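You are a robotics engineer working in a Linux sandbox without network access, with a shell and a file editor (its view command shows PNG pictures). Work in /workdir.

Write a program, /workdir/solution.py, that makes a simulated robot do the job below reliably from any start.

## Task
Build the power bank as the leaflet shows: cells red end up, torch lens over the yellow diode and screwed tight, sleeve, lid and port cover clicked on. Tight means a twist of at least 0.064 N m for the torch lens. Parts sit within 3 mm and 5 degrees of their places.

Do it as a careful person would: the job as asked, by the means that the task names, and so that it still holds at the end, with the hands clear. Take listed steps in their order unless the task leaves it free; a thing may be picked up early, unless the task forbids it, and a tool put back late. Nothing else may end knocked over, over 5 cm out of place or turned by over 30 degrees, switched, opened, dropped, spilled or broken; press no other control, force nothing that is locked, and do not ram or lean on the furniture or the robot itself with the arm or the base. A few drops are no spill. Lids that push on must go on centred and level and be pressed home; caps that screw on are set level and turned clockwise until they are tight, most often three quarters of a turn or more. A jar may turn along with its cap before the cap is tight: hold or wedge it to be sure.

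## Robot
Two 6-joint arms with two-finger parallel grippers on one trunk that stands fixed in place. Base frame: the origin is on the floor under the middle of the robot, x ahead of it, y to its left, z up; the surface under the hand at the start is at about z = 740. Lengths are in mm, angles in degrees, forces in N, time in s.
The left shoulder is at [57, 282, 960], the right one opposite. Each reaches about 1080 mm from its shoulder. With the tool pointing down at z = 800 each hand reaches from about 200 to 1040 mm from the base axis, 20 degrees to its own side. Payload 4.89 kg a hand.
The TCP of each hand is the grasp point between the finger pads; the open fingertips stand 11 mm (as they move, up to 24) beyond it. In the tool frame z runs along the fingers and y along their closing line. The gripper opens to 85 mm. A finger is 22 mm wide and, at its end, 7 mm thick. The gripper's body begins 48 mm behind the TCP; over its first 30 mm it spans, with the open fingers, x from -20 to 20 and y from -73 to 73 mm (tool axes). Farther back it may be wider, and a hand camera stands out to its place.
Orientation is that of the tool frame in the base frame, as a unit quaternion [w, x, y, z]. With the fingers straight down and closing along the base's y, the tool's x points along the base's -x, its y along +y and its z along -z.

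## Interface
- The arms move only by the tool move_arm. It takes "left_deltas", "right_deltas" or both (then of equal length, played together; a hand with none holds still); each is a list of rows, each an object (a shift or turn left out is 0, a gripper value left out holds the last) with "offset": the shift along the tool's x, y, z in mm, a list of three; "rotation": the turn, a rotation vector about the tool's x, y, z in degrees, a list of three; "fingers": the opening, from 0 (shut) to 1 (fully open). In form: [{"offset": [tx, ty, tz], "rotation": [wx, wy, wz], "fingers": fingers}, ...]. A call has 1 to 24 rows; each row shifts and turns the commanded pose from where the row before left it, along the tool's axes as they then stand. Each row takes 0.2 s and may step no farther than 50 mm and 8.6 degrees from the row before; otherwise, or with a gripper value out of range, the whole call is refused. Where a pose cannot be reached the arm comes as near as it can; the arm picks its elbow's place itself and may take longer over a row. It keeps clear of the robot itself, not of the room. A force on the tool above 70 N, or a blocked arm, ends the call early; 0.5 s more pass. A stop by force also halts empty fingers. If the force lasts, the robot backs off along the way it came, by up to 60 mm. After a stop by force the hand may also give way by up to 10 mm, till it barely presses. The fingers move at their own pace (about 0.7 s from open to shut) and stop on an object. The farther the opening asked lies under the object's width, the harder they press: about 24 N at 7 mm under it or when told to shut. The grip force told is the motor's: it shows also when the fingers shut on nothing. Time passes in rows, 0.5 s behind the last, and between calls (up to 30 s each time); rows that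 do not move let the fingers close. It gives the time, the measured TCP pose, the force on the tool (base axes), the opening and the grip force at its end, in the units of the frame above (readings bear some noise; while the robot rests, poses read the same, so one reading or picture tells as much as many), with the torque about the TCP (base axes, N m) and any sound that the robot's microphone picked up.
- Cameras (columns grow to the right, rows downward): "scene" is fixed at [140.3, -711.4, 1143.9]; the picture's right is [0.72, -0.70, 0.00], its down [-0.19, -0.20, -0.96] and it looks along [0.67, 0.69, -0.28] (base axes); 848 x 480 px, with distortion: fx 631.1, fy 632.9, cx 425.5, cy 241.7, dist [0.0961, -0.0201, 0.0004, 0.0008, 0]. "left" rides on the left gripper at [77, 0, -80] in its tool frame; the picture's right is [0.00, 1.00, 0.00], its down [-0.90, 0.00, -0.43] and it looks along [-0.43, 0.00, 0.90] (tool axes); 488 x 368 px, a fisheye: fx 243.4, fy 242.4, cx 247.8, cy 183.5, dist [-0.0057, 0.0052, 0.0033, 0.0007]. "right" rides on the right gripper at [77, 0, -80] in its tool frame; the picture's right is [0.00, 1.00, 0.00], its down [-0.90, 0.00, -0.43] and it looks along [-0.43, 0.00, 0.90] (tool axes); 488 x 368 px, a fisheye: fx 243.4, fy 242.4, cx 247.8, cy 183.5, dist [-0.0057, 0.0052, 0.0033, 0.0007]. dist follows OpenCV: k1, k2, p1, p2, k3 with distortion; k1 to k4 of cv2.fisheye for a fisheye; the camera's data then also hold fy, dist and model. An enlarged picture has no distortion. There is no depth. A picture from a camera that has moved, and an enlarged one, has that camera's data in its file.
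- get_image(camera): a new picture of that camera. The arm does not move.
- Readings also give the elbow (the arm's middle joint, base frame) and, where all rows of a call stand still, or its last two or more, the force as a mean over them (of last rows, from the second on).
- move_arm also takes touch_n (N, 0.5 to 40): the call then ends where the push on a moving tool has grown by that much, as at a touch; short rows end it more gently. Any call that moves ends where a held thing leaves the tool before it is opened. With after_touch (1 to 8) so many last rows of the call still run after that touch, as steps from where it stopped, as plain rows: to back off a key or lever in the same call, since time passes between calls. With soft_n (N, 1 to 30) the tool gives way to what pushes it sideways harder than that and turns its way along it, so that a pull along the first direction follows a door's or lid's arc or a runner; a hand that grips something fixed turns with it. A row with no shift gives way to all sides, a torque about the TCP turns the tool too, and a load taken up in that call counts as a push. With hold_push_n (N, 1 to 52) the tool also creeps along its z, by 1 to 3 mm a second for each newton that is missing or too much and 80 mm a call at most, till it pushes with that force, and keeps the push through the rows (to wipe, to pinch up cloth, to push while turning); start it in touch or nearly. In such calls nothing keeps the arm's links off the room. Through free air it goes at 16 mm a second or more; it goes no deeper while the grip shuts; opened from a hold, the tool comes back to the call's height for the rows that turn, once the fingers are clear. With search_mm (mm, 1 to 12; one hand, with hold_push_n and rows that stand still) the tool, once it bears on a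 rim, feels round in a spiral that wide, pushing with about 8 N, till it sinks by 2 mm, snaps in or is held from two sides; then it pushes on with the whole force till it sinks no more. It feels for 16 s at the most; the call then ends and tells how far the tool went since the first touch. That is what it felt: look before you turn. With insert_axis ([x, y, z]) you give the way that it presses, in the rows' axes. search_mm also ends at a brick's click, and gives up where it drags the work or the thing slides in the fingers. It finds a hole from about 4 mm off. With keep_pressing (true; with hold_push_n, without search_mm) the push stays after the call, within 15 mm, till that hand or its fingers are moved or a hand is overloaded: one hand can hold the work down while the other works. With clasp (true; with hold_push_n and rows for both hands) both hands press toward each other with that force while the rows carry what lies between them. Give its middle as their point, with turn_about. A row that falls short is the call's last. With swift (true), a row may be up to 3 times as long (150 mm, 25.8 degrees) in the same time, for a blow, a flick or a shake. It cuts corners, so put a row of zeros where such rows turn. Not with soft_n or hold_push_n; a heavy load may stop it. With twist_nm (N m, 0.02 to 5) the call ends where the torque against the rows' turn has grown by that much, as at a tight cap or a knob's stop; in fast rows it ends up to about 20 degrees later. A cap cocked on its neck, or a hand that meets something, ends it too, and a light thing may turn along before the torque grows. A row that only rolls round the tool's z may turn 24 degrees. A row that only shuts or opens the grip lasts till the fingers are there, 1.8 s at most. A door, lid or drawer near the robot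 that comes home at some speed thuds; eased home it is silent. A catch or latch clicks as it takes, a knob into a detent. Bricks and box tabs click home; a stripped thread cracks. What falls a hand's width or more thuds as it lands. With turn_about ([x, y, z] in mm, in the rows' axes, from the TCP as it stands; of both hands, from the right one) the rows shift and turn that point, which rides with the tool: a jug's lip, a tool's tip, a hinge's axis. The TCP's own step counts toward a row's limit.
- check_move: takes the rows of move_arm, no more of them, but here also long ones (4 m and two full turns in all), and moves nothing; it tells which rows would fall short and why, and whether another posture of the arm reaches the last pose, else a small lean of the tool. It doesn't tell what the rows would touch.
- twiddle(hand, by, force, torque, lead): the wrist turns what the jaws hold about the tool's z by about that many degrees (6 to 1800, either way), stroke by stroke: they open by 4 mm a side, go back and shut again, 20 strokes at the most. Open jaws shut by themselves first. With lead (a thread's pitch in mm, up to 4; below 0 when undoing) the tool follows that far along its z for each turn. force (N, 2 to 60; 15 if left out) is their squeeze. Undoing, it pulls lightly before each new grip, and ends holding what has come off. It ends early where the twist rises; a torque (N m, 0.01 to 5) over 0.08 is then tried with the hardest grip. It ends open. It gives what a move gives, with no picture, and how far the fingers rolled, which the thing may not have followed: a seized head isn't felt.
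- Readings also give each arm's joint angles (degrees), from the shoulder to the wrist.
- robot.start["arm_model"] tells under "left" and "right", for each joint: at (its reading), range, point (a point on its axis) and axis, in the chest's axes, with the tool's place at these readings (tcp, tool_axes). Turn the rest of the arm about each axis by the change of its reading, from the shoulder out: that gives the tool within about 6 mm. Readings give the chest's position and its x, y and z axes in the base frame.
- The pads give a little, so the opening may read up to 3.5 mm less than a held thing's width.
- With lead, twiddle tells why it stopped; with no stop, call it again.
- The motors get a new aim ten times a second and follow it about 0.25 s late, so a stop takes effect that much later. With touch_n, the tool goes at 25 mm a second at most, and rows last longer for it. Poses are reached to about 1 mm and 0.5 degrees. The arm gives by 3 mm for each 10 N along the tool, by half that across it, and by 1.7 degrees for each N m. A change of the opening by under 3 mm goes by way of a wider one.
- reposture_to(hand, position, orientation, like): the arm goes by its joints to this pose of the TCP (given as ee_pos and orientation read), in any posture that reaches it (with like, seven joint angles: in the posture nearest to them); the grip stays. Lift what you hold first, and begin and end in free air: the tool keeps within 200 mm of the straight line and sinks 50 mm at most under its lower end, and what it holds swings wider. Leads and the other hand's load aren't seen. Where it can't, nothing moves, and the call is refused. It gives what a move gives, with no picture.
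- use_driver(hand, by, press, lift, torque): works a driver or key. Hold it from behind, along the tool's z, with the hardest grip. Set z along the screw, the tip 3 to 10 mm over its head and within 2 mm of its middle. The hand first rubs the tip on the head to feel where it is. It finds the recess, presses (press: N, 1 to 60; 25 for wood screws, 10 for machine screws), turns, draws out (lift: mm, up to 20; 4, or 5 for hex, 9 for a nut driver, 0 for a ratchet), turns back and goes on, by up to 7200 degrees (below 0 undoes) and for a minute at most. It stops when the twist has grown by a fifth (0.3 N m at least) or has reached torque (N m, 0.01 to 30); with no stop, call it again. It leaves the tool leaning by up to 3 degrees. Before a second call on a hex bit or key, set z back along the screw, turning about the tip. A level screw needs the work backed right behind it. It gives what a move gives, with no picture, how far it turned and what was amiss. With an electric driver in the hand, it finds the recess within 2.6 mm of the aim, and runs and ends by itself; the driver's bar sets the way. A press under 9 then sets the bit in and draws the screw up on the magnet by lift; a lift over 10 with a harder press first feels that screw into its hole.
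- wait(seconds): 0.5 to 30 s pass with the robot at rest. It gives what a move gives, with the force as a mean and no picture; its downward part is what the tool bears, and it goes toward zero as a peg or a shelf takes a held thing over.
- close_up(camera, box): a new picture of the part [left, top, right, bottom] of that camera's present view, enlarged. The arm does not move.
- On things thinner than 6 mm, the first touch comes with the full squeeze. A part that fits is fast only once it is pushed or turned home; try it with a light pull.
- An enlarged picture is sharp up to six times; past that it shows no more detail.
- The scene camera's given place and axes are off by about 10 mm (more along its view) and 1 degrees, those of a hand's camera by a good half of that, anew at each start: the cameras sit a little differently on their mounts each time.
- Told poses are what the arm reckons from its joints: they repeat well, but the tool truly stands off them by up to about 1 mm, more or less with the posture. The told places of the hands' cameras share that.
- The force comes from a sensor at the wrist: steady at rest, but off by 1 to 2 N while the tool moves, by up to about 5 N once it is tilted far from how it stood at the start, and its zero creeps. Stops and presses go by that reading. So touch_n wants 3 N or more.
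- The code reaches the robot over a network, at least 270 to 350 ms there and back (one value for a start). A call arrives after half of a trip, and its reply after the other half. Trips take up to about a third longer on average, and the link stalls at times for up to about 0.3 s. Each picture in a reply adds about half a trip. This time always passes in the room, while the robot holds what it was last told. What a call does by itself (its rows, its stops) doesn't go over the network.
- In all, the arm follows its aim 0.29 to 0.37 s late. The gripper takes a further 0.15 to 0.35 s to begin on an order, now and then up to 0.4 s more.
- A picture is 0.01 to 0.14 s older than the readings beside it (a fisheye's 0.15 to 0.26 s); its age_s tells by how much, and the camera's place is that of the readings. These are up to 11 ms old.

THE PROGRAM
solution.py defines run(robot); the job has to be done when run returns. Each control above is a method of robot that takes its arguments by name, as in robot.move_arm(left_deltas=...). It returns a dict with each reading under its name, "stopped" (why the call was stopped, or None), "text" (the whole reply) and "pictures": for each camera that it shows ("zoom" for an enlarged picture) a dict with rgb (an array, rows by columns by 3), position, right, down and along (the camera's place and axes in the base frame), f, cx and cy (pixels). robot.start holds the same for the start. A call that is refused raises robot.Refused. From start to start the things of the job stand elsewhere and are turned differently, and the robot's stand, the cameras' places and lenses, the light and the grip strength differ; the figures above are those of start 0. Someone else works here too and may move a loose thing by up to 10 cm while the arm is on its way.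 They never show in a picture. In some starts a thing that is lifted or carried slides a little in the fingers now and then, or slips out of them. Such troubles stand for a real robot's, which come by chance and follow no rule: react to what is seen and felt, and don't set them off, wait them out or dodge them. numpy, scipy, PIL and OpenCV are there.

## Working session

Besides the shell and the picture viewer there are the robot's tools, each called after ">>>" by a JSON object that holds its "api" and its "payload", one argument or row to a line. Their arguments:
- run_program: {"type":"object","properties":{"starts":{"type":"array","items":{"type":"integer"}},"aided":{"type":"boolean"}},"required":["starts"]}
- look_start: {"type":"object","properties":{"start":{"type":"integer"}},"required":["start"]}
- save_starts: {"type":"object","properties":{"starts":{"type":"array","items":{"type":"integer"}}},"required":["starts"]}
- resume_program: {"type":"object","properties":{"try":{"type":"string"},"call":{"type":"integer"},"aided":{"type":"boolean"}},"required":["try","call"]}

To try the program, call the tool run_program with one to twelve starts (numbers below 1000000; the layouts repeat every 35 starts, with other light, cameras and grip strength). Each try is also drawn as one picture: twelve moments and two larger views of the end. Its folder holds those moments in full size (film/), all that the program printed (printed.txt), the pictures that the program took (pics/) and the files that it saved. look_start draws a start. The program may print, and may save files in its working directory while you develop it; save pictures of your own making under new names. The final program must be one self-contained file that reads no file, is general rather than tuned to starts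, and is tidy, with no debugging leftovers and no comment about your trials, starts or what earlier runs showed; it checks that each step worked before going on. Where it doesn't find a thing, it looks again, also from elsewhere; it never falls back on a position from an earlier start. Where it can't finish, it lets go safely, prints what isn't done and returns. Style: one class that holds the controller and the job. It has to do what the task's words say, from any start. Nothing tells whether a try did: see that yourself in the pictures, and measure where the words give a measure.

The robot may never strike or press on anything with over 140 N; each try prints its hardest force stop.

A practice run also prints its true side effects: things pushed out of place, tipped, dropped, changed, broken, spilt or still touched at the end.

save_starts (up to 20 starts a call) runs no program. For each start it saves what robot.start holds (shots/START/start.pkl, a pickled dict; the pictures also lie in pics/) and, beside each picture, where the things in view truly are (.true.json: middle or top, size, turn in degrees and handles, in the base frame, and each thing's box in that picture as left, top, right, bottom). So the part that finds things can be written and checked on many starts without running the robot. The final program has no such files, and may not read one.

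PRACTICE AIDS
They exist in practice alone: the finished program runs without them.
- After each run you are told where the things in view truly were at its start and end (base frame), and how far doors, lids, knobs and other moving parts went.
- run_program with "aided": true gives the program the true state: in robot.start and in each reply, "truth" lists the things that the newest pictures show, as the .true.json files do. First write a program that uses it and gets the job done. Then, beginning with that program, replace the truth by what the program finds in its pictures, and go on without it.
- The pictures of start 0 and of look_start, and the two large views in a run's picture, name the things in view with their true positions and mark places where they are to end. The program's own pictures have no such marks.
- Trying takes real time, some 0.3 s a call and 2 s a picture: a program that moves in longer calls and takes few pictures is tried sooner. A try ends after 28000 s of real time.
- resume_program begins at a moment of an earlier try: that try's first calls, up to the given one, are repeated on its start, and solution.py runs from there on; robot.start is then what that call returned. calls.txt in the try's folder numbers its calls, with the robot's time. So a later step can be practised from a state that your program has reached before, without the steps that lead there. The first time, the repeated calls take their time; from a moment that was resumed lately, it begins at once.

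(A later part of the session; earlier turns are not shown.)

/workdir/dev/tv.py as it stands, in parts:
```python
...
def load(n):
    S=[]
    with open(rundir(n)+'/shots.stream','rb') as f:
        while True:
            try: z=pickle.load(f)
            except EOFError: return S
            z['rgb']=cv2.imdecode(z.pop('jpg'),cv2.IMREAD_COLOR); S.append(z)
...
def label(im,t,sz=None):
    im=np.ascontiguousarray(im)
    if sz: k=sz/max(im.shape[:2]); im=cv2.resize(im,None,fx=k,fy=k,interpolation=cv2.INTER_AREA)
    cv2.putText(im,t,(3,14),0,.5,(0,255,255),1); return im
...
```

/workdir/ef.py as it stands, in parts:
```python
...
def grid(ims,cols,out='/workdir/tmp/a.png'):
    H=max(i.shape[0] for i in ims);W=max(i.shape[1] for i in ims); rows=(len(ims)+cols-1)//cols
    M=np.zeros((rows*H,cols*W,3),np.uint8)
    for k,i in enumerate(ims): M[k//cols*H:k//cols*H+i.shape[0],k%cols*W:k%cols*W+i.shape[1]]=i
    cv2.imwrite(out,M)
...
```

```bash
cd /workdir; cat dev/wrap.py; cat dev/wrapper_solution.py; cat dev/gl.py; cat dev/ed.py; nproc
```

```text
"""dev wrapper: logs calls, views, fits and states"""
import sys,pickle,time,traceback,os,importlib,copy
sys.path.insert(0,'/workdir/dev')
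import numpy as np, cv2
import core
from core import *
np.set_printoptions(suppress=True,linewidth=200,precision=2)
def desc(T): return 'None' if T is None else f"{T[:3,3]} yaw {heading(T[:3,0]):.1f} tilt {slant(T[:3,2]):.1f}"
NAMES={'cell':'battery cell','deep holder':'deep cell','shallow holder':'shallow cell','sleeve':'case sleeve','lid':'top lid','jig':'bottom s'}
class Spy:
    def __init__(s,robot,n=0):
        s.r=robot; s.start=robot.start; s.Refused=robot.Refused; s.n=n; s.pics=0; s.log=open('log.txt','w',buffering=1); s.owner=None; s.t0=time.time(); s.truth=None; s.sabotage=lambda part:False; s.rng=np.random.default_rng()
    def __getattr__(s,name):
        f=getattr(s.r,name)
        def g(**kw):
            who='>'.join([fr.name for fr in traceback.extract_stack()[:-1] if fr.filename.endswith('core.py') and fr.name not in('call','run','build','carry_out','attempt','move','<listcomp>')][-3:])
            arm=name=='move_arm' and [a for a in s.owner.arms if a.name+'_deltas' in kw][0]
            if arm and arm.load and who.endswith('travel') and s.sabotage(arm.load):
                rows=kw[arm.name+'_deltas']; k=min(len(rows)-1,int(s.rng.choice([3,4,5,5,6,6,7,8,10,13])))
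                rows=[dict(x) for x in rows[:k+3]]; rows[k]['fingers']=min(1,(arm.load.width+8)/85)
                f(**{arm.name+'_deltas':rows}); s.n+=1; print('    DROPPED',arm.load.kind.name,'row',k,file=s.log); print('(test drop',arm.load.kind.name,k,')')
                r=dict(f(**{arm.name+'_deltas':[{'fingers':0}]})); r['stopped']='test drop'; s.n+=1
            else:
                r=f(**kw); s.n+=1
            if name=='close_up':
                z=dict(r['pictures']['zoom']); h=kw['camera']; z['jpg']=cv2.imencode('.png',z.pop('rgb'))[1]; z.update(hand=h,who=who,call=s.n,truth=r.get('truth')); s.truth=r.get('truth')
                b=s.owner; arm=[a for a in b.arms if a.name==h][0]; z.update(tool=b.tool_pose(arm),w=b.opening(arm),mount=arm.mount.copy())
                pickle.dump(z,open('shots.stream','ab')); print(f'{s.n} pic#{s.pics} {h} {who}',file=s.log); s.pics+=1
            else:
                h=kw.get('hand') or ('left' if 'left_deltas' in kw else 'right')
                ex={k:v for k,v in r.items() if not k.startswith(('left_','right_','chest','stopped in')) and 'joints allow' not in k and k not in ('time','stopped','text','pictures','truth')}
                st=r['stopped'] or ''; st='TOUCH' if 'as was asked' in st and 'hand on' not in st else st
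                print(f"{s.n} t{r['time']:.0f}/{time.time()-s.t0:.0f} {h[0]} {who} n{len(kw.get(h+'_deltas',[]))} at {r[h+'_ee_pos']} F {r[h+'_wrist_force']} Tz {r[h+'_ft_torque'][2]} w {r[h+'_grip_width']}",st,ex or '',file=s.log)
            return r
        return g
class Dev(core.PowerBankBuilder):
    def say(s,*a): print('   ',*a,file=s.robot.log)
    def look(s,*a):
        v=super().look(*a); v.n=s.robot.pics-1; v.truth=s.robot.truth; return v
    def true_of(s,view,kind,pose):
        T=getattr(view,'truth',None) or []; T=T if isinstance(T,list) else T.get('things',[])
        c=carried(pose,kind.height/2*UP); T=[t for t in T if NAMES.get(kind.name,kind.name) in t['name']]
        if not T: return ''
        t=min(T,key=lambda t:norm(c-t['centre'])); return f"| mid {c.round(1)} true {t['centre']} {t['yaw']} {t['tilt']}"
    def measure(s,view,kind,guess,spread,others,*a,**k):
        r=super().measure(view,kind,guess,spread,others,*a,**k)
        pickle.dump(('measure',view.n,kind.name,guess,spread,others,a,r),open('fits.stream','ab'))
        s.say('measure',kind.name,desc(r),'' if r is None else f"d {(inv(guess)@r)[:3,3]} {turn_between(guess,r)} sc {LAST.get(id(r),0):.2f}",s.true_of(view,kind,guess if r is None else r)); return r
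    def detect(s,view,kind,guess,radius,others,*a):
        r=super().detect(view,kind,guess,radius,others,*a)
        pickle.dump(('detect',view.n,kind.name,guess,radius,others,a,[f.pose for f in r]),open('fits.stream','ab'))
        if radius<100: s.say('detect',kind.name,[f'{desc(f.pose)} sc {f.score:.2f}' for f in r[:1]],s.true_of(view,kind,r[0].pose if r else guess))
        return r
    def add_sightings(s,views):
        n=len(s.parts); super().add_sightings(views)
        for p in s.parts[n:]: s.say('found',p.kind.name,desc(p.pose))
    def plan(s,part,*a):
        t=time.process_time(); p=super().plan(part,*a)
        s.say('plan',part.kind.name,desc(part.pose),f'{time.process_time()-t:.1f}s',p and f"{p.arm.name} cost {p.cost:.1f} grasp {p.grasp.tool[:3,3]} tilt {slant(-p.grasp.tool[:3,2]):.0f} open {p.grasp.opening} rolls {posture(p.arm,p.pick).roll:.0f} {posture(p.arm,p.place).roll:.0f}"); return p
    def lower(s,arm,pose,*a,**k):
        r=super().lower(arm,pose,*a,**k); t=s.tool_pose(arm); s.say('lowered',r,'off',t[:3,3]-pose[:3,3],turn_between(pose,t),f'slack {posture(arm,pose).slack:.0f}'); return r
    def calibrate(s,arm):
        super().calibrate(arm); s.say('mount',arm.name,arm.mount[:3,3],turn_between(np.eye(4),arm.mount),'bench',desc(s.bench))
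    def save(s):
        os.makedirs('states',exist_ok=True); pickle.dump({k:v for k,v in vars(s).items() if k not in('robot',)},open(f'states/{s.robot.n}.pkl','wb'))
    def carry_out(s,step):
        s.save(); s.say(f'===== STEP {s.steps_done} {step.name} at call {s.robot.n} real {time.time()-s.robot.t0:.0f}'); super().carry_out(step)
    def attempt(s,step):
        s.save(); s.say('attempt at call',s.robot.n)
        try: return super().attempt(step)
        except InterruptedError as e: s.say('TROUBLE',e); raise
LAST={}
_fit=core.fit_model
def fit_logged(*a,**k):
    r=_fit(*a,**k); LAST[id(r.pose)]=r.score; return r
core.fit_model=fit_logged
def make(robot,state=None):
    if state is None:
        spy=Spy(robot); b=Dev(spy)
    else:
        spy=Spy(robot,int(os.path.basename(state)[:-4])); b=Dev.__new__(Dev); vars(b).update(pickle.load(open(state,'rb'))); b.robot=spy
        for p in b.parts: p.kind=KINDS[p.kind.name]
    spy.owner=b; return b,spy
def main(robot):
    state=None
    if 'right' not in (robot.start.get('pictures') or {}): state=open('/workdir/dev/resume.txt').read().strip()
    b,spy=make(robot,state)
    try:
        mode=open('/workdir/dev/mode.py').read(); env=dict(globals(),b=b,spy=spy); exec(mode,env)
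    except Exception: traceback.print_exc(file=sys.stdout); traceback.print_exc(file=spy.log)
    print('calls',spy.n,'pics',spy.pics,'real s',round(time.time()-spy.t0),'cpu',round(time.process_time()))
import sys; sys.path.insert(0,'/workdir/dev')
import wrap
def run(robot):
    wrap.main(robot)
"""offline test of the general search on run 32"""
from sv import *
def cases(runs):
    for run in runs:
        for l in open(rundir(run)+'/log.txt'):
            m=re.match(r'\s*RESULT (.*) pics (\d+) (\d+) at \[(.*?)\] (\w+) (.*)',l)
            if m: yield run,m.group(1),int(m.group(2)),int(m.group(3)),np.array(m.group(4).split(),float),m.group(5),eval(m.group(6))
def world(run,z,name):
    b=builder(run); T=list({tuple(t['centre']):t for y in z for t in y['truth']}.values()); sol=[posed(b.bench,np.vstack([RACKS,FURNITURE])),posed(b.jig.pose,b.jig.kind.solids)]
    for t in T:
        if 'battery' in t['name'] and t['tilt']<8: sol.append(posed(rigid(*t['centre'][:2],748),KINDS['cell'].solids))
    return b,np.vstack(sol)
def free(kind,f,others,b): return clearance(posed(f.pose,kind.solids),np.vstack([others,posed(b.bench,FLOOR)-np.r_[0,0,8,[0]*13]]))>-6
if __name__=='__main__':
  for run,name,a,e,at,state,T in cases(sys.argv[2:]):
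    if e-a!=3 or not re.search(sys.argv[1],name): continue
    S=load(run); kind=KINDS[name]; b,others=world(run,S[a:e+1],name); c=np.array(T[0][0]); t=time.time()
    G=[f for f in glimpses(view_of(S[a]),kind,[rigid(*at,748+h) for h in (0,25,70)],160,others) if free(kind,f,others,b)]; G=likeliest(kind,G,30,others); t1=time.time()-t
    hit=[(i,round(float(f.score),2),round(float(norm(middle_of(kind,f.pose)-c)))) for i,f in enumerate(G) if norm(middle_of(kind,f.pose)-c)<25][:1]
    TT=[np.array(x['centre']) for x in S[a]['truth'] if NAMES.get(name,name) in x['name']]+[c]; false=[round(float(f.score),2) for f in G if min(norm((middle_of(kind,f.pose)-x)[:2]) for x in TT)>25][:2]; hit=hit or ('off' if not framed(view_of(S[a]),c) else 'MISS')
    V=[view_of(S[n]) for n in range(a+1,e+1)]; low=c[2]-kind.height/2
    H=likeliest(kind,sorted([f for v in V for f in glimpses(v,kind,[rigid(c[0]+5,c[1]-5,max(748,c[2]-20))],25,others) if free(kind,f,others,b)],key=lambda f:-f.merit),12,others)
    J=sorted([fit_freely(V,kind,f.model,f.pose,others,(8,6,4,3,2,1.5,1,1)) for f in H],key=lambda f:-f.merit); J=[f for f in J if free(kind,f,others,b)] or J; f=J[0]
    print(run,a,name,'tilt',T[0][2],f'| wide {t1:.0f}s',hit,false,f'| joint {f.score:.2f} vis {f.visible:.2f}','all' if f.model is kind.all_round else 'top','err',(middle_of(kind,f.pose)-c).round(1),f'tilt {slant(f.pose[:3,2]):.0f}','wrong',[round(float(g.score),2) for g in J if norm(middle_of(kind,g.pose)-middle_of(kind,f.pose))>3 or slant(g.pose[:3,2],f.pose[:3,2])>8][:1],f'{time.time()-t-t1:.0f}s',flush=True)
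def sub(f,*pairs):
    f='/workdir/src/'+f; s=open(f).read()
    for a,b in zip(pairs[::2],pairs[1::2]):
        assert a in s,(f,a)
        s=s.replace(a,b)
    open(f,'w').write(s)
def redef(f,name,text):
    import re
    f='/workdir/src/'+f; s=open(f).read()
    m=re.search(r'^( *)def '+name+r'\(',s,re.M); ind=m.group(1)
    e=re.compile(r'^\n*'+r' {0,%d}[^ \n)\]]'%len(ind),re.M).search(s,s.index('\n',m.start())+1)
    end=e.start() if e else len(s)
    open(f,'w').write(s[:m.start()]+text.strip('\n')+'\n'+s[end:] if text.strip() else s[:m.start()]+s[end:].lstrip('\n'))
2
```

View /workdir/start0/pics/000_scene.png

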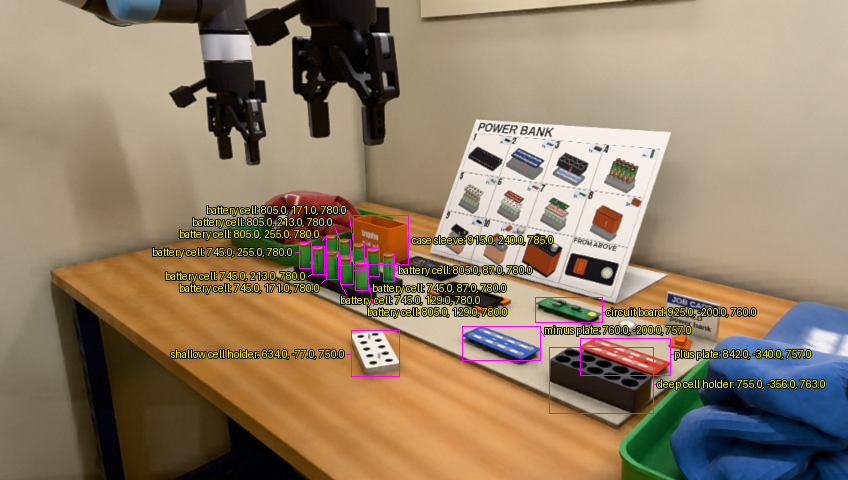

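```bash
cd /workdir; ls runs | tail -30; grep -h RESULT runs/032*/log.txt | cut -c1-200 | head -150
```

```text
020_start0
021_start0
022_start0
023_start0
024_start0
025_start0
026_start0
027_start0
028_start1
028_start10
028_start22
028_start7
029_start11
029_start14
029_start2
029_start22
029_start3
029_start4
029_start5
029_start6
030_start22
031_start44
031_start48
031_start49
032_start0
032_start13
032_start17
032_start18
032_start21
032_start9
    RESULT sleeve pics 24 24 at [908.61 204.41] found [([917.0, 240.0, 785.0], -90.0, 0)]
    RESULT lid pics 26 28 at [865.   -45.64] found []
    RESULT torch lens pics 30 32 at [864.45 -83.59] lost []
    RESULT port cover pics 34 36 at [872.99 -58.24] lost []
    RESULT circuit board pics 38 38 at [877.3  -76.86] found [([896.0, -145.0, 767.0], -95.0, 16)]
    RESULT plus plate pics 40 40 at [ 853.98 -192.07] found [([852.0, -257.0, 754.0], -91.0, 5)]
    RESULT minus plate pics 42 42 at [ 801.94 -138.26] found [([760.0, -200.0, 757.0], -90.0, 0)]
    RESULT shallow holder pics 44 44 at [672.97 -71.26] found [([643.0, -78.0, 750.0], 71.0, 0)]
    RESULT deep holder pics 46 46 at [ 755.28 -355.97] found [([787.0, -330.0, 763.0], -88.0, 0)]
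    RESULT sleeve pics 48 48 at [890.5   95.35] found [([906.0, 170.0, 785.0], -89.0, 0)]
    RESULT lid pics 50 52 at [864.9  -45.56] lost []
    RESULT circuit board pics 54 57 at [864.14 -45.4 ] lost [([828.0, -46.0, 760.0], -90.0, 31)]
    RESULT plus plate pics 59 62 at [864.23 -45.78] lost [([854.0, -49.0, 776.0], -101.0, 25)]
    RESULT minus plate pics 64 64 at [ 781.47 -168.73] found [([760.0, -200.0, 757.0], -89.0, 0)]
    RESULT shallow holder pics 66 66 at [753.47 -61.86] found [([668.0, -68.0, 754.0], 70.0, 6)]
    RESULT deep holder pics 68 68 at [ 804.9 -217.5] found [([785.0, -281.0, 769.0], -89.0, 6)]
    RESULT sleeve pics 70 70 at [877.19  25.2 ] found [([888.0, 81.0, 785.0], -89.0, 0)]
    RESULT minus plate pics 72 72 at [843.47 -77.03] found [([789.0, -153.0, 754.0], -93.0, 14)]
    RESULT shallow holder pics 74 74 at [865.2  -45.87] found [([839.0, -49.0, 780.0], 79.0, 31)]
    RESULT deep holder pics 76 79 at [864.4 -45.4] lost [([842.0, -65.0, 792.0], -73.0, 11)]
    RESULT cell pics 81 84 at [799.9  120.49] lost [([778.0, 243.0, 757.0], -3.0, 90), ([807.0, 257.0, 781.0], 149.0, 6)]
    RESULT cell pics 86 88 at [876.15  -3.53] lost []
    RESULT cell pics 90 93 at [830.86  54.55] lost [([773.0, 157.0, 757.0], 176.0, 90)]
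    RESULT cell pics 95 98 at [874.85  -3.86] lost [([777.0, 157.0, 757.0], -4.0, 90)]
    RESULT sleeve pics 24 27 at [883.5   62.41] lost [([858.0, 125.0, 791.0], -92.0, 50)]
    RESULT lid pics 29 31 at [914.51 100.98] lost []
    RESULT torch lens pics 33 33 at [ 868.67 -111.03] found []
    RESULT port cover pics 35 37 at [872.3  -92.16] found []
    RESULT circuit board pics 39 39 at [ 888.33 -107.07] found [([902.0, -147.0, 760.0], -87.0, 12)]
    RESULT plus plate pics 41 44 at [863.98 -44.07] lost [([861.0, -131.0, 767.0], -87.0, 13)]
    RESULT minus plate pics 46 49 at [864.42 -44.48] lost [([865.0, -44.0, 759.0], -90.0, 7)]
    RESULT shallow holder pics 51 51 at [802.26 -60.18] found [([768.0, -70.0, 758.0], 139.0, 0)]
    RESULT deep holder pics 53 53 at [ 693.04 -288.77] found [([658.0, -331.0, 759.0], 168.0, 4)]
    RESULT port cover pics 55 57 at [ 860.67 -177.53] lost []
    RESULT circuit board pics 59 59 at [ 900.56 -146.15] found [([902.0, -148.0, 760.0], -87.0, 11)]
    RESULT shallow holder pics 61 61 at [842.17 -50.41] found [([806.0, -60.0, 766.0], 108.0, 9)]
    RESULT deep holder pics 63 63 at [ 721.68 -243.74] found [([692.0, -277.0, 762.0], -173.0, 7)]
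    RESULT torch lens pics 65 67 at [ 865.57 -189.81] lost []
    RESULT circuit board pics 69 69 at [ 900.75 -146.33] found [([902.0, -148.0, 760.0], -87.0, 11)]
    RESULT shallow holder pics 71 71 at [864.31 -44.34] found [([820.0, -50.0, 764.0], 81.0, 19)]
    RESULT deep holder pics 73 73 at [ 691.79 -276.42] found [([642.0, -194.0, 755.0], 139.0, 0)]
    RESULT cell pics 75 78 at [875.09  -2.43] lost [([783.0, 28.0, 757.0], -124.0, 90)]
    RESULT cell pics 80 83 at [822.41  65.2 ] lost [([743.0, -31.0, 757.0], 56.0, 90), ([776.0, 74.0, 757.0], -170.0, 90)]
    RESULT cell pics 85 88 at [819.29  90.77] lost [([756.0, 150.0, 775.0], -89.0, 90)]
    RESULT cell pics 90 93 at [874.95  -1.29] lost [([885.0, 41.0, 757.0], -122.0, 90)]
    RESULT sleeve pics 24 27 at [889.5   97.31] lost [([875.0, 159.0, 791.0], -104.0, 19)]
    RESULT lid pics 29 29 at [913.26  98.8 ] found []
    RESULT torch lens pics 31 31 at [863.71 -83.05] found []
    RESULT port cover pics 33 33 at [ 887.26 -184.17] found []
    RESULT plus plate pics 36 39 at [ 852.3  -191.94] lost [([847.0, -275.0, 769.0], -91.0, 21)]
    RESULT minus plate pics 41 44 at [863.54 -45.36] lost [([866.0, -45.0, 753.0], -90.0, 0)]
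    RESULT shallow holder pics 46 46 at [777.97 -49.04] found [([762.0, -49.0, 758.0], -18.0, 0)]
    RESULT deep holder pics 48 48 at [ 833.85 -156.74] found [([823.0, -182.0, 763.0], -83.0, 0)]
    RESULT lid pics 50 50 at [913.54  98.97] found []
    RESULT torch lens pics 52 54 at [863.13 -82.67] lost []
    RESULT port cover pics 56 56 at [ 894.05 -222.46] found []
    RESULT circuit board pics 58 58 at [ 902.85 -138.49] found [([928.0, -200.0, 760.0], -86.0, 0)]
    RESULT shallow holder pics 60 60 at [772.86 -52.14] found [([746.0, -54.0, 758.0], 14.0, 0)]
    RESULT deep holder pics 62 62 at [863.75 -44.95] found [([871.0, -40.0, 780.0], -88.0, 13)]
    RESULT lid pics 64 66 at [913.85  98.61] found []
    RESULT circuit board pics 69 69 at [876.82 -76.  ] found [([913.0, -135.0, 758.0], -110.0, 6)]
    RESULT shallow holder pics 71 71 at [786.26 -51.71] found [([761.0, -54.0, 758.0], 43.0, 0)]
    RESULT cell pics 74 77 at [843.18  53.79] lost [([885.0, 81.0, 769.0], 26.0, 66)]
    RESULT cell pics 79 82 at [799.92 121.03] lost [([457.0, 257.0, 749.0], -170.0, 90)]
    RESULT cell pics 84 86 at [827.38  57.19] lost []
    RESULT cell pics 88 91 at [874.14  -3.25] lost [([921.0, -26.0, 757.0], -19.0, 90)]
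    RESULT sleeve pics 24 24 at [895.92 133.8 ] found [([905.0, 198.0, 793.0], -91.0, 8)]
    RESULT lid pics 26 28 at [710.07 168.23] lost []
    RESULT torch lens pics 30 30 at [ 890.59 -215.34] found []
    RESULT port cover pics 32 34 at [ 738.19 -260.16] found []
    RESULT circuit board pics 36 36 at [ 912.59 -168.97] found [([926.0, -200.0, 760.0], -90.0, 0)]
    RESULT plus plate pics 38 38 at [ 856.1 -155.3] found [([848.0, -244.0, 753.0], -88.0, 5)]
    RESULT minus plate pics 40 40 at [ 823.07 -105.97] found [([783.0, -173.0, 755.0], -91.0, 17)]
    RESULT shallow holder pics 42 42 at [864.6  -45.03] found [([840.0, -38.0, 768.0], 83.0, 0)]
    RESULT deep holder pics 44 44 at [ 671.1 -259. ] found [([651.0, -312.0, 755.0], 85.0, 0)]
    RESULT sleeve pics 46 46 at [883.36  58.62] found [([897.0, 143.0, 785.0], -91.0, 0)]
    RESULT torch lens pics 48 50 at [864.31 -83.72] found []
    RESULT port cover pics 52 52 at [ 897.19 -157.66] found []
    RESULT circuit board pics 54 54 at [ 889.69 -106.21] found [([903.0, -163.0, 757.0], -71.0, 18)]
    RESULT plus plate pics 56 59 at [864.32 -44.67] lost [([866.0, -43.0, 753.0], -90.0, 0)]
    RESULT shallow holder pics 61 61 at [840.18 -38.01] found [([819.0, -34.0, 763.0], 90.0, 14)]
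    RESULT deep holder pics 63 63 at [ 646.25 -312.35] found [([646.0, -311.0, 755.0], 85.0, 0)]
    RESULT sleeve pics 65 65 at [889.85  96.8 ] found [([904.0, 174.0, 785.0], -91.0, 0)]
    RESULT torch lens pics 67 67 at [ 640.04 -300.3 ] found []
    RESULT port cover pics 69 69 at [ 912.06 -241.5 ] found []
    RESULT deep holder pics 73 73 at [840.6 -74.3] found [([798.0, -146.0, 768.0], 87.0, 15)]
    RESULT cell pics 75 78 at [793.45 159.94] lost [([774.0, 275.0, 757.0], -4.0, 90)]
    RESULT cell pics 80 82 at [852.11  70.07] lost []
    RESULT cell pics 84 87 at [875.44  -2.96] lost [([985.0, -126.0, 757.0], -53.0, 90)]
    RESULT cell pics 89 92 at [861.42  32.58] lost [([849.0, 170.0, 757.0], 151.0, 90), ([843.0, 81.0, 757.0], 145.0, 90)]
    RESULT sleeve pics 24 24 at [915.07 240.52] found [([863.0, 259.0, 785.0], -89.0, 0)]
    RESULT lid pics 26 26 at [902.26  64.82] found []
    RESULT torch lens pics 28 28 at [ 915.35 -263.84] found []
    RESULT port cover pics 30 30 at [ 891.54 -172.31] found []
    RESULT circuit board pics 32 35 at [ 902.22 -134.9 ] lost [([926.0, -217.0, 758.0], -84.0, 7)]
    RESULT plus plate pics 37 37 at [ 850.63 -228.87] found [([845.0, -300.0, 757.0], -89.0, 8)]
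    RESULT minus plate pics 39 39 at [843.4  -75.46] found [([793.0, -151.0, 754.0], -90.0, 12)]
    RESULT shallow holder pics 41 44 at [864.9  -44.92] lost [([883.0, -202.0, 758.0], -87.0, 162)]
    RESULT deep holder pics 46 46 at [750.8  -61.11] found [([714.0, -75.0, 763.0], -7.0, 0)]
    RESULT sleeve pics 48 48 at [865.29 -44.01] found [([864.0, -46.0, 795.0], -89.0, 0)]
    RESULT lid pics 50 52 at [864.3  -45.44] lost []
    RESULT torch lens pics 54 56 at [ 885.34 -154.07] found []
    RESULT port cover pics 58 60 at [ 908.71 -261.14] lost []
    RESULT plus plate pics 62 62 at [861.59 -80.27] found [([834.0, -158.0, 756.0], -92.0, 15)]
    RESULT deep holder pics 64 64 at [725.49 -73.13] found [([713.0, -76.0, 763.0], -5.0, 0)]
    RESULT sleeve pics 66 69 at [864.06 -45.64] lost [([865.0, -45.0, 795.0], -89.0, 0)]
    RESULT torch lens pics 71 73 at [ 872.82 -110.39] lost []
    RESULT deep holder pics 75 75 at [740.25 -71.06] found [([713.0, -76.0, 763.0], -5.0, 0)]
    RESULT cell pics 77 80 at [852.07  70.62] lost [([935.0, 283.0, 757.0], -121.0, 90)]
    RESULT cell pics 82 84 at [832.94 102.13] lost []
    RESULT cell pics 86 88 at [849.69  23.25] lost []
    RESULT cell pics 90 92 at [804.88  86.44] lost []
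    RESULT sleeve pics 24 24 at [889.9   98.01] found [([875.0, 145.0, 791.0], -108.0, 17)]
    RESULT lid pics 26 28 at [826.36  -1.05] lost []
    RESULT torch lens pics 30 30 at [865.97 -83.06] found []
    RESULT port cover pics 32 32 at [ 908.72 -205.34] found []
    RESULT circuit board pics 34 37 at [876.87 -76.49] lost [([896.0, -127.0, 761.0], -90.0, 2)]
    RESULT plus plate pics 39 39 at [ 860.16 -119.  ] found [([854.0, -193.0, 749.0], -92.0, 0)]
    RESULT minus plate pics 41 44 at [865.5  -45.26] lost [([861.0, -46.0, 770.0], -90.0, 6)]
    RESULT shallow holder pics 46 46 at [771.11 -61.77] found [([743.0, -67.0, 758.0], -1.0, 0)]
    RESULT deep holder pics 48 51 at [864.85 -44.95] lost [([817.0, -54.0, 775.0], -91.0, 64)]
    RESULT sleeve pics 53 56 at [885.91 140.87] lost [([893.0, 141.0, 774.0], -107.0, 90)]
    RESULT torch lens pics 58 60 at [860.43 -85.06] lost []
    RESULT port cover pics 62 64 at [865.2 -18.3] lost []
    RESULT plus plate pics 66 66 at [ 853.69 -192.72] found [([854.0, -193.0, 749.0], -92.0, 0)]
    RESULT shallow holder pics 68 71 at [851.6  -47.87] lost [([831.0, -58.0, 776.0], 98.0, 27)]
    RESULT plus plate pics 73 73 at [ 853.94 -193.07] found [([854.0, -193.0, 749.0], -92.0, 0)]
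    RESULT cell pics 75 78 at [849.65  24.4 ] lost [([811.0, -9.0, 770.0], 153.0, 64)]
    RESULT cell pics 80 82 at [760.37 223.4 ] lost []
    RESULT cell pics 84 87 at [875.96  -2.58] lost [([900.0, -25.0, 778.0], 174.0, 105)]
    RESULT cell pics 89 91 at [817.51 137.03] lost []
```

```bash
cd /workdir; ls runs/032_start17; cat dev/sv.py | head -60; cd dev; python - <<'E'
from sv import *
for run in ['032_start0','032_start13','032_start17','032_start18','032_start21','032_start9']:
    S=load(run) if False else None
E
```

```text
calls.txt
film
film.png
fits.stream
log.txt
pics
printed.txt
shots.stream
solution.py
"""offline survey + planner on logged runs: python dev/sv.py 28/22 ..."""
from tv import *
import re
def builder(run):
    d=rundir(run)
    if not os.path.exists(d+'/states'):
        m=re.findall(r'bench \[(.*?)\] yaw (\S+)',open(d+'/log.txt').read())[-1]; b=PowerBankBuilder.__new__(PowerBankBuilder); b.bench=rigid(*map(float,m[0].split()),float(m[1]))
        b.stack=b.bench@rigid(yaw=-90); b.jig=Record(kind=KINDS['jig'],pose=b.stack,fitted=True); b.parts=[b.jig]; b.fixtures=posed(b.bench,np.vstack([FLOOR,RACKS,FURNITURE])); return b
    first=min(glob.glob(d+'/states/*.pkl'),key=lambda f:int(os.path.basename(f)[:-4]))
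    b=PowerBankBuilder.__new__(PowerBankBuilder); vars(b).update(pickle.load(open(first,'rb')))
    b.jig.kind=KINDS['jig']; b.parts=[b.jig]; b.fixtures=posed(b.bench,np.vstack([FLOOR,RACKS,FURNITURE])); return b
def truth_of(S):
    T={}
    for z in S:
        t=z['truth'] or []
        for x in (t if isinstance(t,list) else t.get('things',[])): T[(x['name'],tuple(x['centre']))]=x
    return list(T.values())
NAMES={'cell':'battery cell','deep holder':'deep cell','shallow holder':'shallow cell','sleeve':'case sleeve','lid':'top lid','jig':'bottom s'}
def dry(b):
    for step in STEPS:
        kind=KINDS[step.name]; loose=sorted([p for p in b.parts if p.kind is kind and not p.fitted],key=lambda p:norm(p.pose[:3,3]-b.stack[:3,3]))
        if not loose: print('  none',step.name); continue
        t=time.time(); p=next(filter(None,(b.plan(q,same_poses(kind,b.stack@step.offset),True) for q in loose)),None); part=p.part if p else loose[0]
        if not p:
            p=next(filter(None,(b.plan(q,b.free_places(q),False) for q in loose)),None)
            print('  relay',step.name,part.pose[:3,3],f'{time.time()-t:.1f}s',p and f"{p.arm.name} cost {p.cost:.1f} grasp {p.grasp.tool[:3,3]} z {p.grasp.tool[:3,2]} open {p.grasp.opening}")
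            if p:
                part=p.part; part.pose=p.place@inv(p.grasp.tool)
                if not b.plan(part,same_poses(kind,b.stack@step.offset),True): print('  STILL NONE')
        elif p.cost>36: print('  costly',step.name,f"{p.arm.name} cost {p.cost:.1f} grasp {p.grasp.tool[:3,3]} z {p.grasp.tool[:3,2]} open {p.grasp.opening}")
        part.pose=b.stack@step.offset; part.fitted=True
if __name__=='__main__':
  for run in sys.argv[1:]:
    b=builder(run); S=[z for z in load(run) if 'survey' in z['who']][:8]; V=[view_of(z) for z in S]; T=truth_of(S)
    for v,(x,y) in zip(V,SEARCH_ROUNDS[0]): v.middle=b.bench@rigid(x,y)
    t=time.time(); b.add_sightings(V); print('==',run,f'{time.time()-t:.0f}s','missing',[n for n in GRIPS if b.missing(n)])
    for p in b.parts[1:]:
        c=carried(p.pose,p.kind.height/2*UP); m=[x for x in T if NAMES.get(p.kind.name,p.kind.name) in x['name']]
        e=min([norm((c-x['centre'])[:2]) for x in m],default=None)
        if e is None or e>2: print('  ',p.kind.name,desc(p.pose),'err',e)
    dry(b)
```

```bash
cd /workdir; cat dev/tv.py dev/gv.py dev/lay.py dev/gl.sh
```

```text
import sys,pickle,time,glob,os
sys.path.insert(0,'/workdir'); sys.path.insert(0,'/workdir/dev')
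from ef import grid
import core
from core import *
np.set_printoptions(suppress=True,linewidth=200,precision=2)
NONE=slab(1,1,0,1)
def desc(T):
    return f"{T[:3,3]} yaw {heading(T[:3,0]):.1f} tilt {slant(T[:3,2]):.1f}"
def draw(view,model,pose,rgb,others=NONE,k=1):
    seen=find_edges(view,model,pose,.7,others); im=cv2.resize(np.ascontiguousarray(rgb[...,::-1]),None,fx=k,fy=k)
    ok=seen.found&(abs(seen.offsets)<0.3+0.6*seen.pixel)
    for u,v,o in zip(pixels(view,seen.points),seen.visible,ok):
        if abs(u).max()<5000: cv2.circle(im,tuple(int(a) for a in ((u+.5)*k-.5)*16),20,(255,255,0) if o else (255,0,255) if v else (128,128,128),-1,cv2.LINE_AA,4)
    return im
def M(e,h=0): return Record(edges=e,solids=NONE-np.r_[0,0,999,[0]*13],height=h,play=.3)
def dims(V,model,x,pose,free,others=NONE,dof=(0,1,5),solids=None):
    x=np.array(x,float); mk=lambda y:(M(model(*y)) if solids is None else Record(edges=model(*y),solids=solids,play=.3))
    for it in range(6):
        J=[];R=[]
        for v in V:
            s=find_edges(v,mk(x),pose,1.5 if it<2 else .8,others); cols=[]
            if not s.found.any(): continue
            for k in free:
                y=x.copy(); y[k]+=1e-3; s2=facing_edges(v,mk(y),pose); cols.append((((s2.points-s.points)*s.normals).sum(1)/1e-3)[s.found])
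            J.append(np.c_[np.array(cols).T.reshape(s.found.sum(),-1),edge_slopes(s,pose)[:,dof]]); R.append(s.offsets[s.found])
        J=np.vstack(J);R=np.concatenate(R); d=robust_step(J,R,.3,np.ones(J.shape[1])*5,np.zeros(J.shape[1])); x[list(free)]+=d[:len(free)]; c=np.zeros(6); c[list(dof)]=d[len(free):]; pose=pose@nudge(c)
    print(x,desc(pose),'med',np.median(abs(R)).round(3),len(R)); return x,pose
def rundir(n):
    a=str(n).split('/'); return glob.glob(f'/workdir/runs/{int(a[0]):03d}_start'+(a[1] if a[1:] else '*'))[0]
def load(n):
    S=[]
    with open(rundir(n)+'/shots.stream','rb') as f:
        while True:
            try: z=pickle.load(f)
            except EOFError: return S
            z['rgb']=cv2.imdecode(z.pop('jpg'),cv2.IMREAD_COLOR); S.append(z)
def view_of(z,mount=None):
    return make_view(z,z['mount'] if mount is None else mount,posed(z['tool'],np.vstack([finger_solids(z['w']),PALM])))
def label(im,t,sz=None):
    im=np.ascontiguousarray(im)
    if sz: k=sz/max(im.shape[:2]); im=cv2.resize(im,None,fx=k,fy=k,interpolation=cv2.INTER_AREA)
    cv2.putText(im,t,(3,14),0,.5,(0,255,255),1); return im
def fits(n):
    F=[]
    with open(rundir(n)+'/fits.stream','rb') as f:
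        while True:
            try: F.append(pickle.load(f))
            except EOFError: return F
if __name__=='__main__':
    S=load(sys.argv[1]); cols,sz=int(sys.argv[2]),int(sys.argv[3]); idx=[]
    for a in sys.argv[4:]:
        idx+=list(range(int(a.split('-')[0]),min(len(S),int(a.split('-')[-1])+1))) if a[0].isdigit() else [i for i,z in enumerate(S) if a in z['who']]
    grid([label(S[i]['rgb'][...,::-1],f"{i} {S[i]['hand'][0]} {S[i]['who'][-28:]}",sz) for i in idx],cols)
"""draw wide glimpses: gv.py cols size run:pic ..."""
from gl import *
ims=[]
for a in sys.argv[3:]:
    run,n=a.split(':'); n=int(n); S=load(run); _,name,a0,e,at,state,T=[c for c in cases([run]) if c[2]==n][0]; kind=KINDS[name]; b,others=world(run,S[n:e+1],name); v=view_of(S[n])
    G=likeliest(kind,[f for f in glimpses(v,kind,[rigid(*at,748+h) for h in (0,25,70)],160,others) if free(kind,f,others,b)],3,others)
    rgb=S[n]['rgb']
    for f in G: rgb=draw(v,f.model,f.pose,rgb,others)[...,::-1]
    im=np.ascontiguousarray(rgb[...,::-1])
    for f in G: cv2.putText(im,f"{f.score:.2f}{'a' if f.model is kind.all_round else 't'}{f.visible:.1f} z{middle_of(kind,f.pose)[2]:.0f}",tuple(map(int,pixels(v,middle_of(kind,f.pose))+(10,0))),0,.5,(0,0,255),2)
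    if T: cv2.circle(im,tuple(map(int,pixels(v,np.array(T[0][0],float)))),5,(255,0,0),2)
    ims.append(label(im,a,int(sys.argv[2])))
grid(ims,int(sys.argv[1]))
"""planner on all layouts from truth"""
from sv import *
import json
def layout(s):
    T={}
    for c in ['scene','left','right']:
        for t in json.load(open(f'/workdir/shots/{s}/pics/000_{c}.true.json'))['things']: T[(t['name'],tuple(t['centre']))]=t
    off=np.array([k[1] for k in T if k[0]=='minus plate'][0][:2])-[760,-200]
    b=PowerBankBuilder(Record(start=pickle.load(open(f'/workdir/shots/{s}/start.pkl','rb'))))
    b.bench=rigid(865+off[0],-45+off[1],748); b.stack=b.bench@rigid(yaw=-90); b.fixtures=posed(b.bench,np.vstack([FLOOR,RACKS,FURNITURE])); b.parts=[Record(kind=KINDS['jig'],pose=b.stack,fitted=True)]
    for name in GRIPS:
        k=KINDS[name]; m=[t for t in T.values() if NAMES.get(name,name) in t['name']]
        for t in m:
            z={'minus plate':756,'plus plate':756,'circuit board':756}.get(name,t['centre'][2]-(10 if name=='shallow holder' else k.height/2))
            b.parts.append(Record(kind=k,pose=rigid(*t['centre'][:2],z+(2 if t['tilt']>2 else 0),t['yaw']),fitted=False))
        if not m:
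            p={'lid':(915,100,-90),'torch lens':(925,-300,0),'port cover':(925,-365,0)}.get(name)
            if p: b.parts.append(Record(kind=k,pose=rigid(p[0]+off[0],p[1]+off[1],748,p[2]),fitted=False))
    return b
if __name__=='__main__':
    for s in map(int,sys.argv[1:]):
        print('==',s); dry(layout(s))
cd /workdir/dev; export OMP_NUM_THREADS=1 OPENBLAS_NUM_THREADS=1; (python gl.py "$1" 32/0 32/9 32/13 > ../tmp/g1.txt 2>../tmp/g1.err & python gl.py "$1" 32/17 32/18 32/21 > ../tmp/g2.txt 2>../tmp/g2.err; wait); cat ../tmp/g1.txt ../tmp/g2.txt | sort -k3,3 -k1,2 | cut -c1-170; tail -qn4 ../tmp/g?.err
```

```bash
cd /workdir/dev; python - <<'E'
from sv import *
for run in ['32/0','32/13','32/17','32/18','32/21','32/9']:
    S=load(run); print('==',run)
    last=None
    for i,z in enumerate(S):
        T=[(tuple(t['centre']),t['yaw'],t['tilt']) for t in (z['truth'] or []) if 'battery' in t['name'] and t['tilt']>10]
        if T: print(i,T)
E
```

```text
== 32/0
81 [((778.0, 243.0, 757.0), -3.0, 90)]
82 [((778.0, 243.0, 757.0), -3.0, 90)]
83 [((778.0, 243.0, 757.0), -3.0, 90)]
84 [((778.0, 243.0, 757.0), -3.0, 90)]
85 [((778.0, 243.0, 757.0), -3.0, 90)]
86 [((778.0, 243.0, 757.0), -3.0, 90)]
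87 [((778.0, 243.0, 757.0), -3.0, 90)]
88 [((778.0, 243.0, 757.0), -3.0, 90)]
89 [((778.0, 243.0, 757.0), -3.0, 90)]
90 [((778.0, 243.0, 757.0), -3.0, 90), ((773.0, 157.0, 757.0), 176.0, 90)]
91 [((778.0, 243.0, 757.0), -3.0, 90), ((776.0, 157.0, 757.0), -4.0, 90)]
92 [((778.0, 243.0, 757.0), -3.0, 90), ((778.0, 157.0, 757.0), -4.0, 90)]
93 [((778.0, 243.0, 757.0), -3.0, 90), ((775.0, 157.0, 757.0), -4.0, 90)]
94 [((778.0, 243.0, 757.0), -3.0, 90), ((774.0, 157.0, 757.0), 176.0, 90)]
95 [((778.0, 243.0, 757.0), -3.0, 90), ((777.0, 157.0, 757.0), -4.0, 90)]
96 [((778.0, 243.0, 757.0), -3.0, 90), ((773.0, 157.0, 757.0), 176.0, 90)]
97 [((778.0, 243.0, 757.0), -3.0, 90), ((774.0, 157.0, 757.0), 176.0, 90)]
98 [((778.0, 243.0, 757.0), -3.0, 90), ((776.0, 157.0, 757.0), -4.0, 90)]
== 32/13
75 [((783.0, 28.0, 757.0), -124.0, 90)]
76 [((783.0, 28.0, 757.0), -124.0, 90)]
77 [((783.0, 28.0, 757.0), -124.0, 90)]
78 [((783.0, 28.0, 757.0), -124.0, 90)]
79 [((783.0, 28.0, 757.0), -124.0, 90)]
80 [((743.0, -31.0, 757.0), 56.0, 90), ((776.0, 74.0, 757.0), -170.0, 90)]
81 [((743.0, -31.0, 757.0), 56.0, 90), ((776.0, 74.0, 757.0), -170.0, 90)]
82 [((743.0, -31.0, 757.0), 56.0, 90), ((776.0, 74.0, 757.0), -170.0, 90)]
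83 [((743.0, -31.0, 757.0), 56.0, 90), ((776.0, 74.0, 757.0), -170.0, 90)]
84 [((743.0, -31.0, 757.0), 56.0, 90), ((776.0, 74.0, 757.0), -170.0, 90)]
85 [((756.0, 150.0, 775.0), -89.0, 90), ((743.0, -31.0, 757.0), 56.0, 90), ((776.0, 74.0, 757.0), -170.0, 90)]
86 [((756.0, 150.0, 775.0), -89.0, 90), ((743.0, -31.0, 757.0), 56.0, 90), ((776.0, 74.0, 757.0), -170.0, 90)]
87 [((756.0, 150.0, 775.0), -89.0, 90), ((743.0, -31.0, 757.0), 56.0, 90), ((776.0, 74.0, 757.0), -170.0, 90)]
88 [((756.0, 150.0, 775.0), -89.0, 90), ((743.0, -31.0, 757.0), 56.0, 90), ((776.0, 74.0, 757.0), -170.0, 90)]
89 [((756.0, 150.0, 775.0), -89.0, 90), ((743.0, -31.0, 757.0), 56.0, 90), ((776.0, 74.0, 757.0), -170.0, 90)]
90 [((756.0, 150.0, 775.0), -89.0, 90), ((885.0, 41.0, 757.0), -122.0, 90), ((743.0, -31.0, 757.0), 56.0, 90), ((776.0, 74.0, 757.0), -170.0, 90)]
91 [((756.0, 150.0, 775.0), -89.0, 90), ((885.0, 41.0, 757.0), -122.0, 90), ((743.0, -31.0, 757.0), 56.0, 90), ((776.0, 74.0, 757.0), -170.0, 90)]
92 [((756.0, 150.0, 775.0), -89.0, 90), ((885.0, 41.0, 757.0), -122.0, 90), ((743.0, -31.0, 757.0), 56.0, 90), ((776.0, 74.0, 757.0), -170.0, 90)]
93 [((756.0, 150.0, 775.0), -89.0, 90), ((885.0, 41.0, 757.0), -122.0, 90), ((743.0, -31.0, 757.0), 56.0, 90), ((776.0, 74.0, 757.0), -170.0, 90)]
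== 32/17
74 [((885.0, 81.0, 769.0), 26.0, 66)]
75 [((885.0, 81.0, 769.0), 26.0, 66)]
76 [((885.0, 81.0, 769.0), 26.0, 66)]
77 [((885.0, 81.0, 769.0), 26.0, 66)]
78 [((885.0, 81.0, 769.0), 26.0, 66)]
79 [((457.0, 257.0, 749.0), -170.0, 90), ((885.0, 81.0, 769.0), 26.0, 66)]
80 [((457.0, 257.0, 749.0), -170.0, 90), ((885.0, 81.0, 769.0), 26.0, 66)]
81 [((457.0, 257.0, 749.0), -170.0, 90), ((885.0, 81.0, 769.0), 26.0, 66)]
82 [((457.0, 257.0, 749.0), -170.0, 90), ((885.0, 81.0, 769.0), 26.0, 66)]
83 [((457.0, 257.0, 749.0), -170.0, 90), ((885.0, 81.0, 769.0), 26.0, 66)]
84 [((457.0, 257.0, 749.0), -170.0, 90), ((884.0, 81.0, 769.0), 26.0, 67)]
85 [((457.0, 257.0, 749.0), -170.0, 90), ((884.0, 81.0, 769.0), 26.0, 67)]
86 [((457.0, 257.0, 749.0), -170.0, 90), ((884.0, 81.0, 769.0), 26.0, 67)]
87 [((457.0, 257.0, 749.0), -170.0, 90), ((884.0, 81.0, 769.0), 26.0, 67)]
88 [((457.0, 257.0, 749.0), -170.0, 90), ((921.0, -26.0, 757.0), -19.0, 90), ((884.0, 81.0, 769.0), 26.0, 67)]
89 [((457.0, 257.0, 749.0), -170.0, 90), ((921.0, -26.0, 757.0), -19.0, 90), ((884.0, 81.0, 769.0), 26.0, 67)]
90 [((457.0, 257.0, 749.0), -170.0, 90), ((921.0, -26.0, 757.0), -19.0, 90), ((884.0, 81.0, 769.0), 26.0, 67)]
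91 [((457.0, 257.0, 749.0), -170.0, 90), ((921.0, -26.0, 757.0), -19.0, 90), ((884.0, 81.0, 769.0), 26.0, 67)]
== 32/18
75 [((774.0, 275.0, 757.0), -4.0, 90)]
76 [((774.0, 275.0, 757.0), -4.0, 90)]
77 [((774.0, 275.0, 757.0), -4.0, 90)]
78 [((774.0, 275.0, 757.0), -4.0, 90)]
79 [((774.0, 275.0, 757.0), -4.0, 90)]
80 [((774.0, 275.0, 757.0), -4.0, 90)]
81 [((774.0, 275.0, 757.0), -4.0, 90)]
82 [((774.0, 275.0, 757.0), -4.0, 90)]
83 [((774.0, 275.0, 757.0), -4.0, 90)]
84 [((774.0, 275.0, 757.0), -4.0, 90), ((985.0, -126.0, 757.0), -53.0, 90)]
85 [((774.0, 275.0, 757.0), -4.0, 90), ((985.0, -126.0, 757.0), -53.0, 90)]
86 [((774.0, 275.0, 757.0), -4.0, 90), ((985.0, -126.0, 757.0), -53.0, 90)]
87 [((774.0, 275.0, 757.0), -4.0, 90), ((985.0, -126.0, 757.0), -53.0, 90)]
88 [((774.0, 275.0, 757.0), -4.0, 90), ((985.0, -126.0, 757.0), -53.0, 90)]
89 [((774.0, 275.0, 757.0), -4.0, 90), ((986.0, -126.0, 757.0), -52.0, 90), ((849.0, 170.0, 757.0), 151.0, 90), ((843.0, 81.0, 757.0), 145.0, 90)]
90 [((774.0, 275.0, 757.0), -4.0, 90), ((986.0, -126.0, 757.0), -52.0, 90), ((849.0, 170.0, 757.0), 151.0, 90), ((843.0, 81.0, 757.0), 145.0, 90)]
91 [((774.0, 275.0, 757.0), -4.0, 90), ((986.0, -126.0, 757.0), -52.0, 90), ((849.0, 170.0, 757.0), 151.0, 90), ((843.0, 81.0, 757.0), 145.0, 90)]
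92 [((774.0, 275.0, 757.0), -4.0, 90), ((986.0, -126.0, 757.0), -52.0, 90), ((849.0, 170.0, 757.0), 151.0, 90), ((843.0, 81.0, 757.0), 145.0, 90)]
== 32/21
77 [((935.0, 283.0, 757.0), -121.0, 90)]
78 [((935.0, 283.0, 757.0), -121.0, 90)]
79 [((935.0, 283.0, 757.0), -121.0, 90)]
80 [((935.0, 283.0, 757.0), -121.0, 90)]
81 [((935.0, 283.0, 757.0), -121.0, 90)]
82 [((935.0, 283.0, 757.0), -121.0, 90)]
83 [((935.0, 283.0, 757.0), -121.0, 90)]
84 [((935.0, 283.0, 757.0), -121.0, 90)]
85 [((935.0, 283.0, 757.0), -121.0, 90)]
86 [((935.0, 283.0, 757.0), -121.0, 90)]
87 [((935.0, 283.0, 757.0), -121.0, 90)]
88 [((935.0, 283.0, 757.0), -121.0, 90)]
89 [((935.0, 283.0, 757.0), -121.0, 90)]
90 [((935.0, 283.0, 757.0), -121.0, 90)]
91 [((935.0, 283.0, 757.0), -121.0, 90)]
92 [((935.0, 283.0, 757.0), -121.0, 90)]
== 32/9
75 [((811.0, -9.0, 770.0), 153.0, 64)]
76 [((811.0, -9.0, 770.0), 153.0, 64)]
77 [((811.0, -9.0, 770.0), 153.0, 64)]
78 [((811.0, -9.0, 770.0), 153.0, 64)]
79 [((811.0, -9.0, 770.0), 153.0, 64)]
80 [((811.0, -9.0, 770.0), 153.0, 64)]
81 [((811.0, -9.0, 770.0), 153.0, 64)]
82 [((811.0, -9.0, 770.0), 153.0, 64)]
83 [((811.0, -9.0, 770.0), 153.0, 64)]
84 [((811.0, -9.0, 770.0), 153.0, 64), ((900.0, -25.0, 778.0), 174.0, 105)]
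85 [((811.0, -9.0, 770.0), 153.0, 64), ((900.0, -25.0, 778.0), 174.0, 105)]
86 [((811.0, -9.0, 770.0), 153.0, 64), ((900.0, -25.0, 778.0), 174.0, 105)]
87 [((811.0, -9.0, 770.0), 153.0, 64), ((900.0, -25.0, 778.0), 174.0, 105)]
88 [((811.0, -9.0, 770.0), 153.0, 64), ((900.0, -25.0, 778.0), 174.0, 105)]
89 [((811.0, -9.0, 770.0), 153.0, 64), ((900.0, -24.0, 778.0), 175.0, 105)]
90 [((811.0, -9.0, 770.0), 153.0, 64), ((900.0, -24.0, 778.0), 175.0, 105)]
91 [((811.0, -9.0, 770.0), 153.0, 64), ((900.0, -24.0, 778.0), 175.0, 105)]
```

```bash
cd /workdir; python dev/tv.py 32/21 4 420 14-21; echo
```

```text
(no output)
```

View /workdir/tmp/a.png

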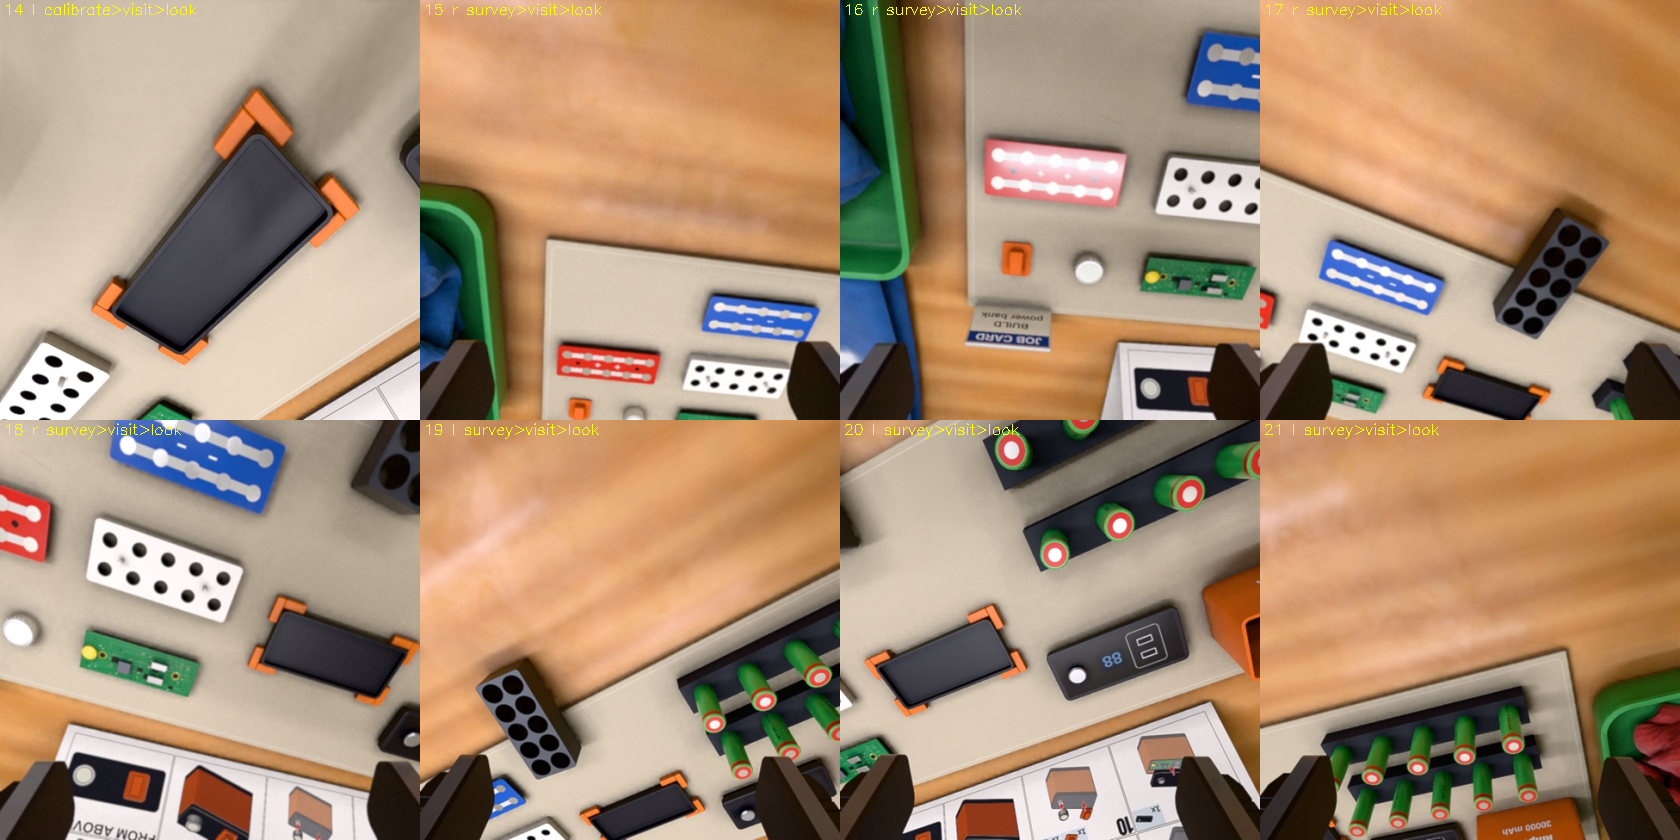

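```bash
cd /workdir/dev; python - <<'E'
from sv import *
ims=[]
for run,n in [('32/17',80),('32/17',81),('32/21',62),('32/21',73),('32/17',56),('32/17',69),('32/18',54),('32/18',69)]:
    S=load(run); ims.append(label(S[n]['rgb'][...,::-1],f'{run} {n}',420))
grid(ims,4)
E
```

```text
(no output)
```

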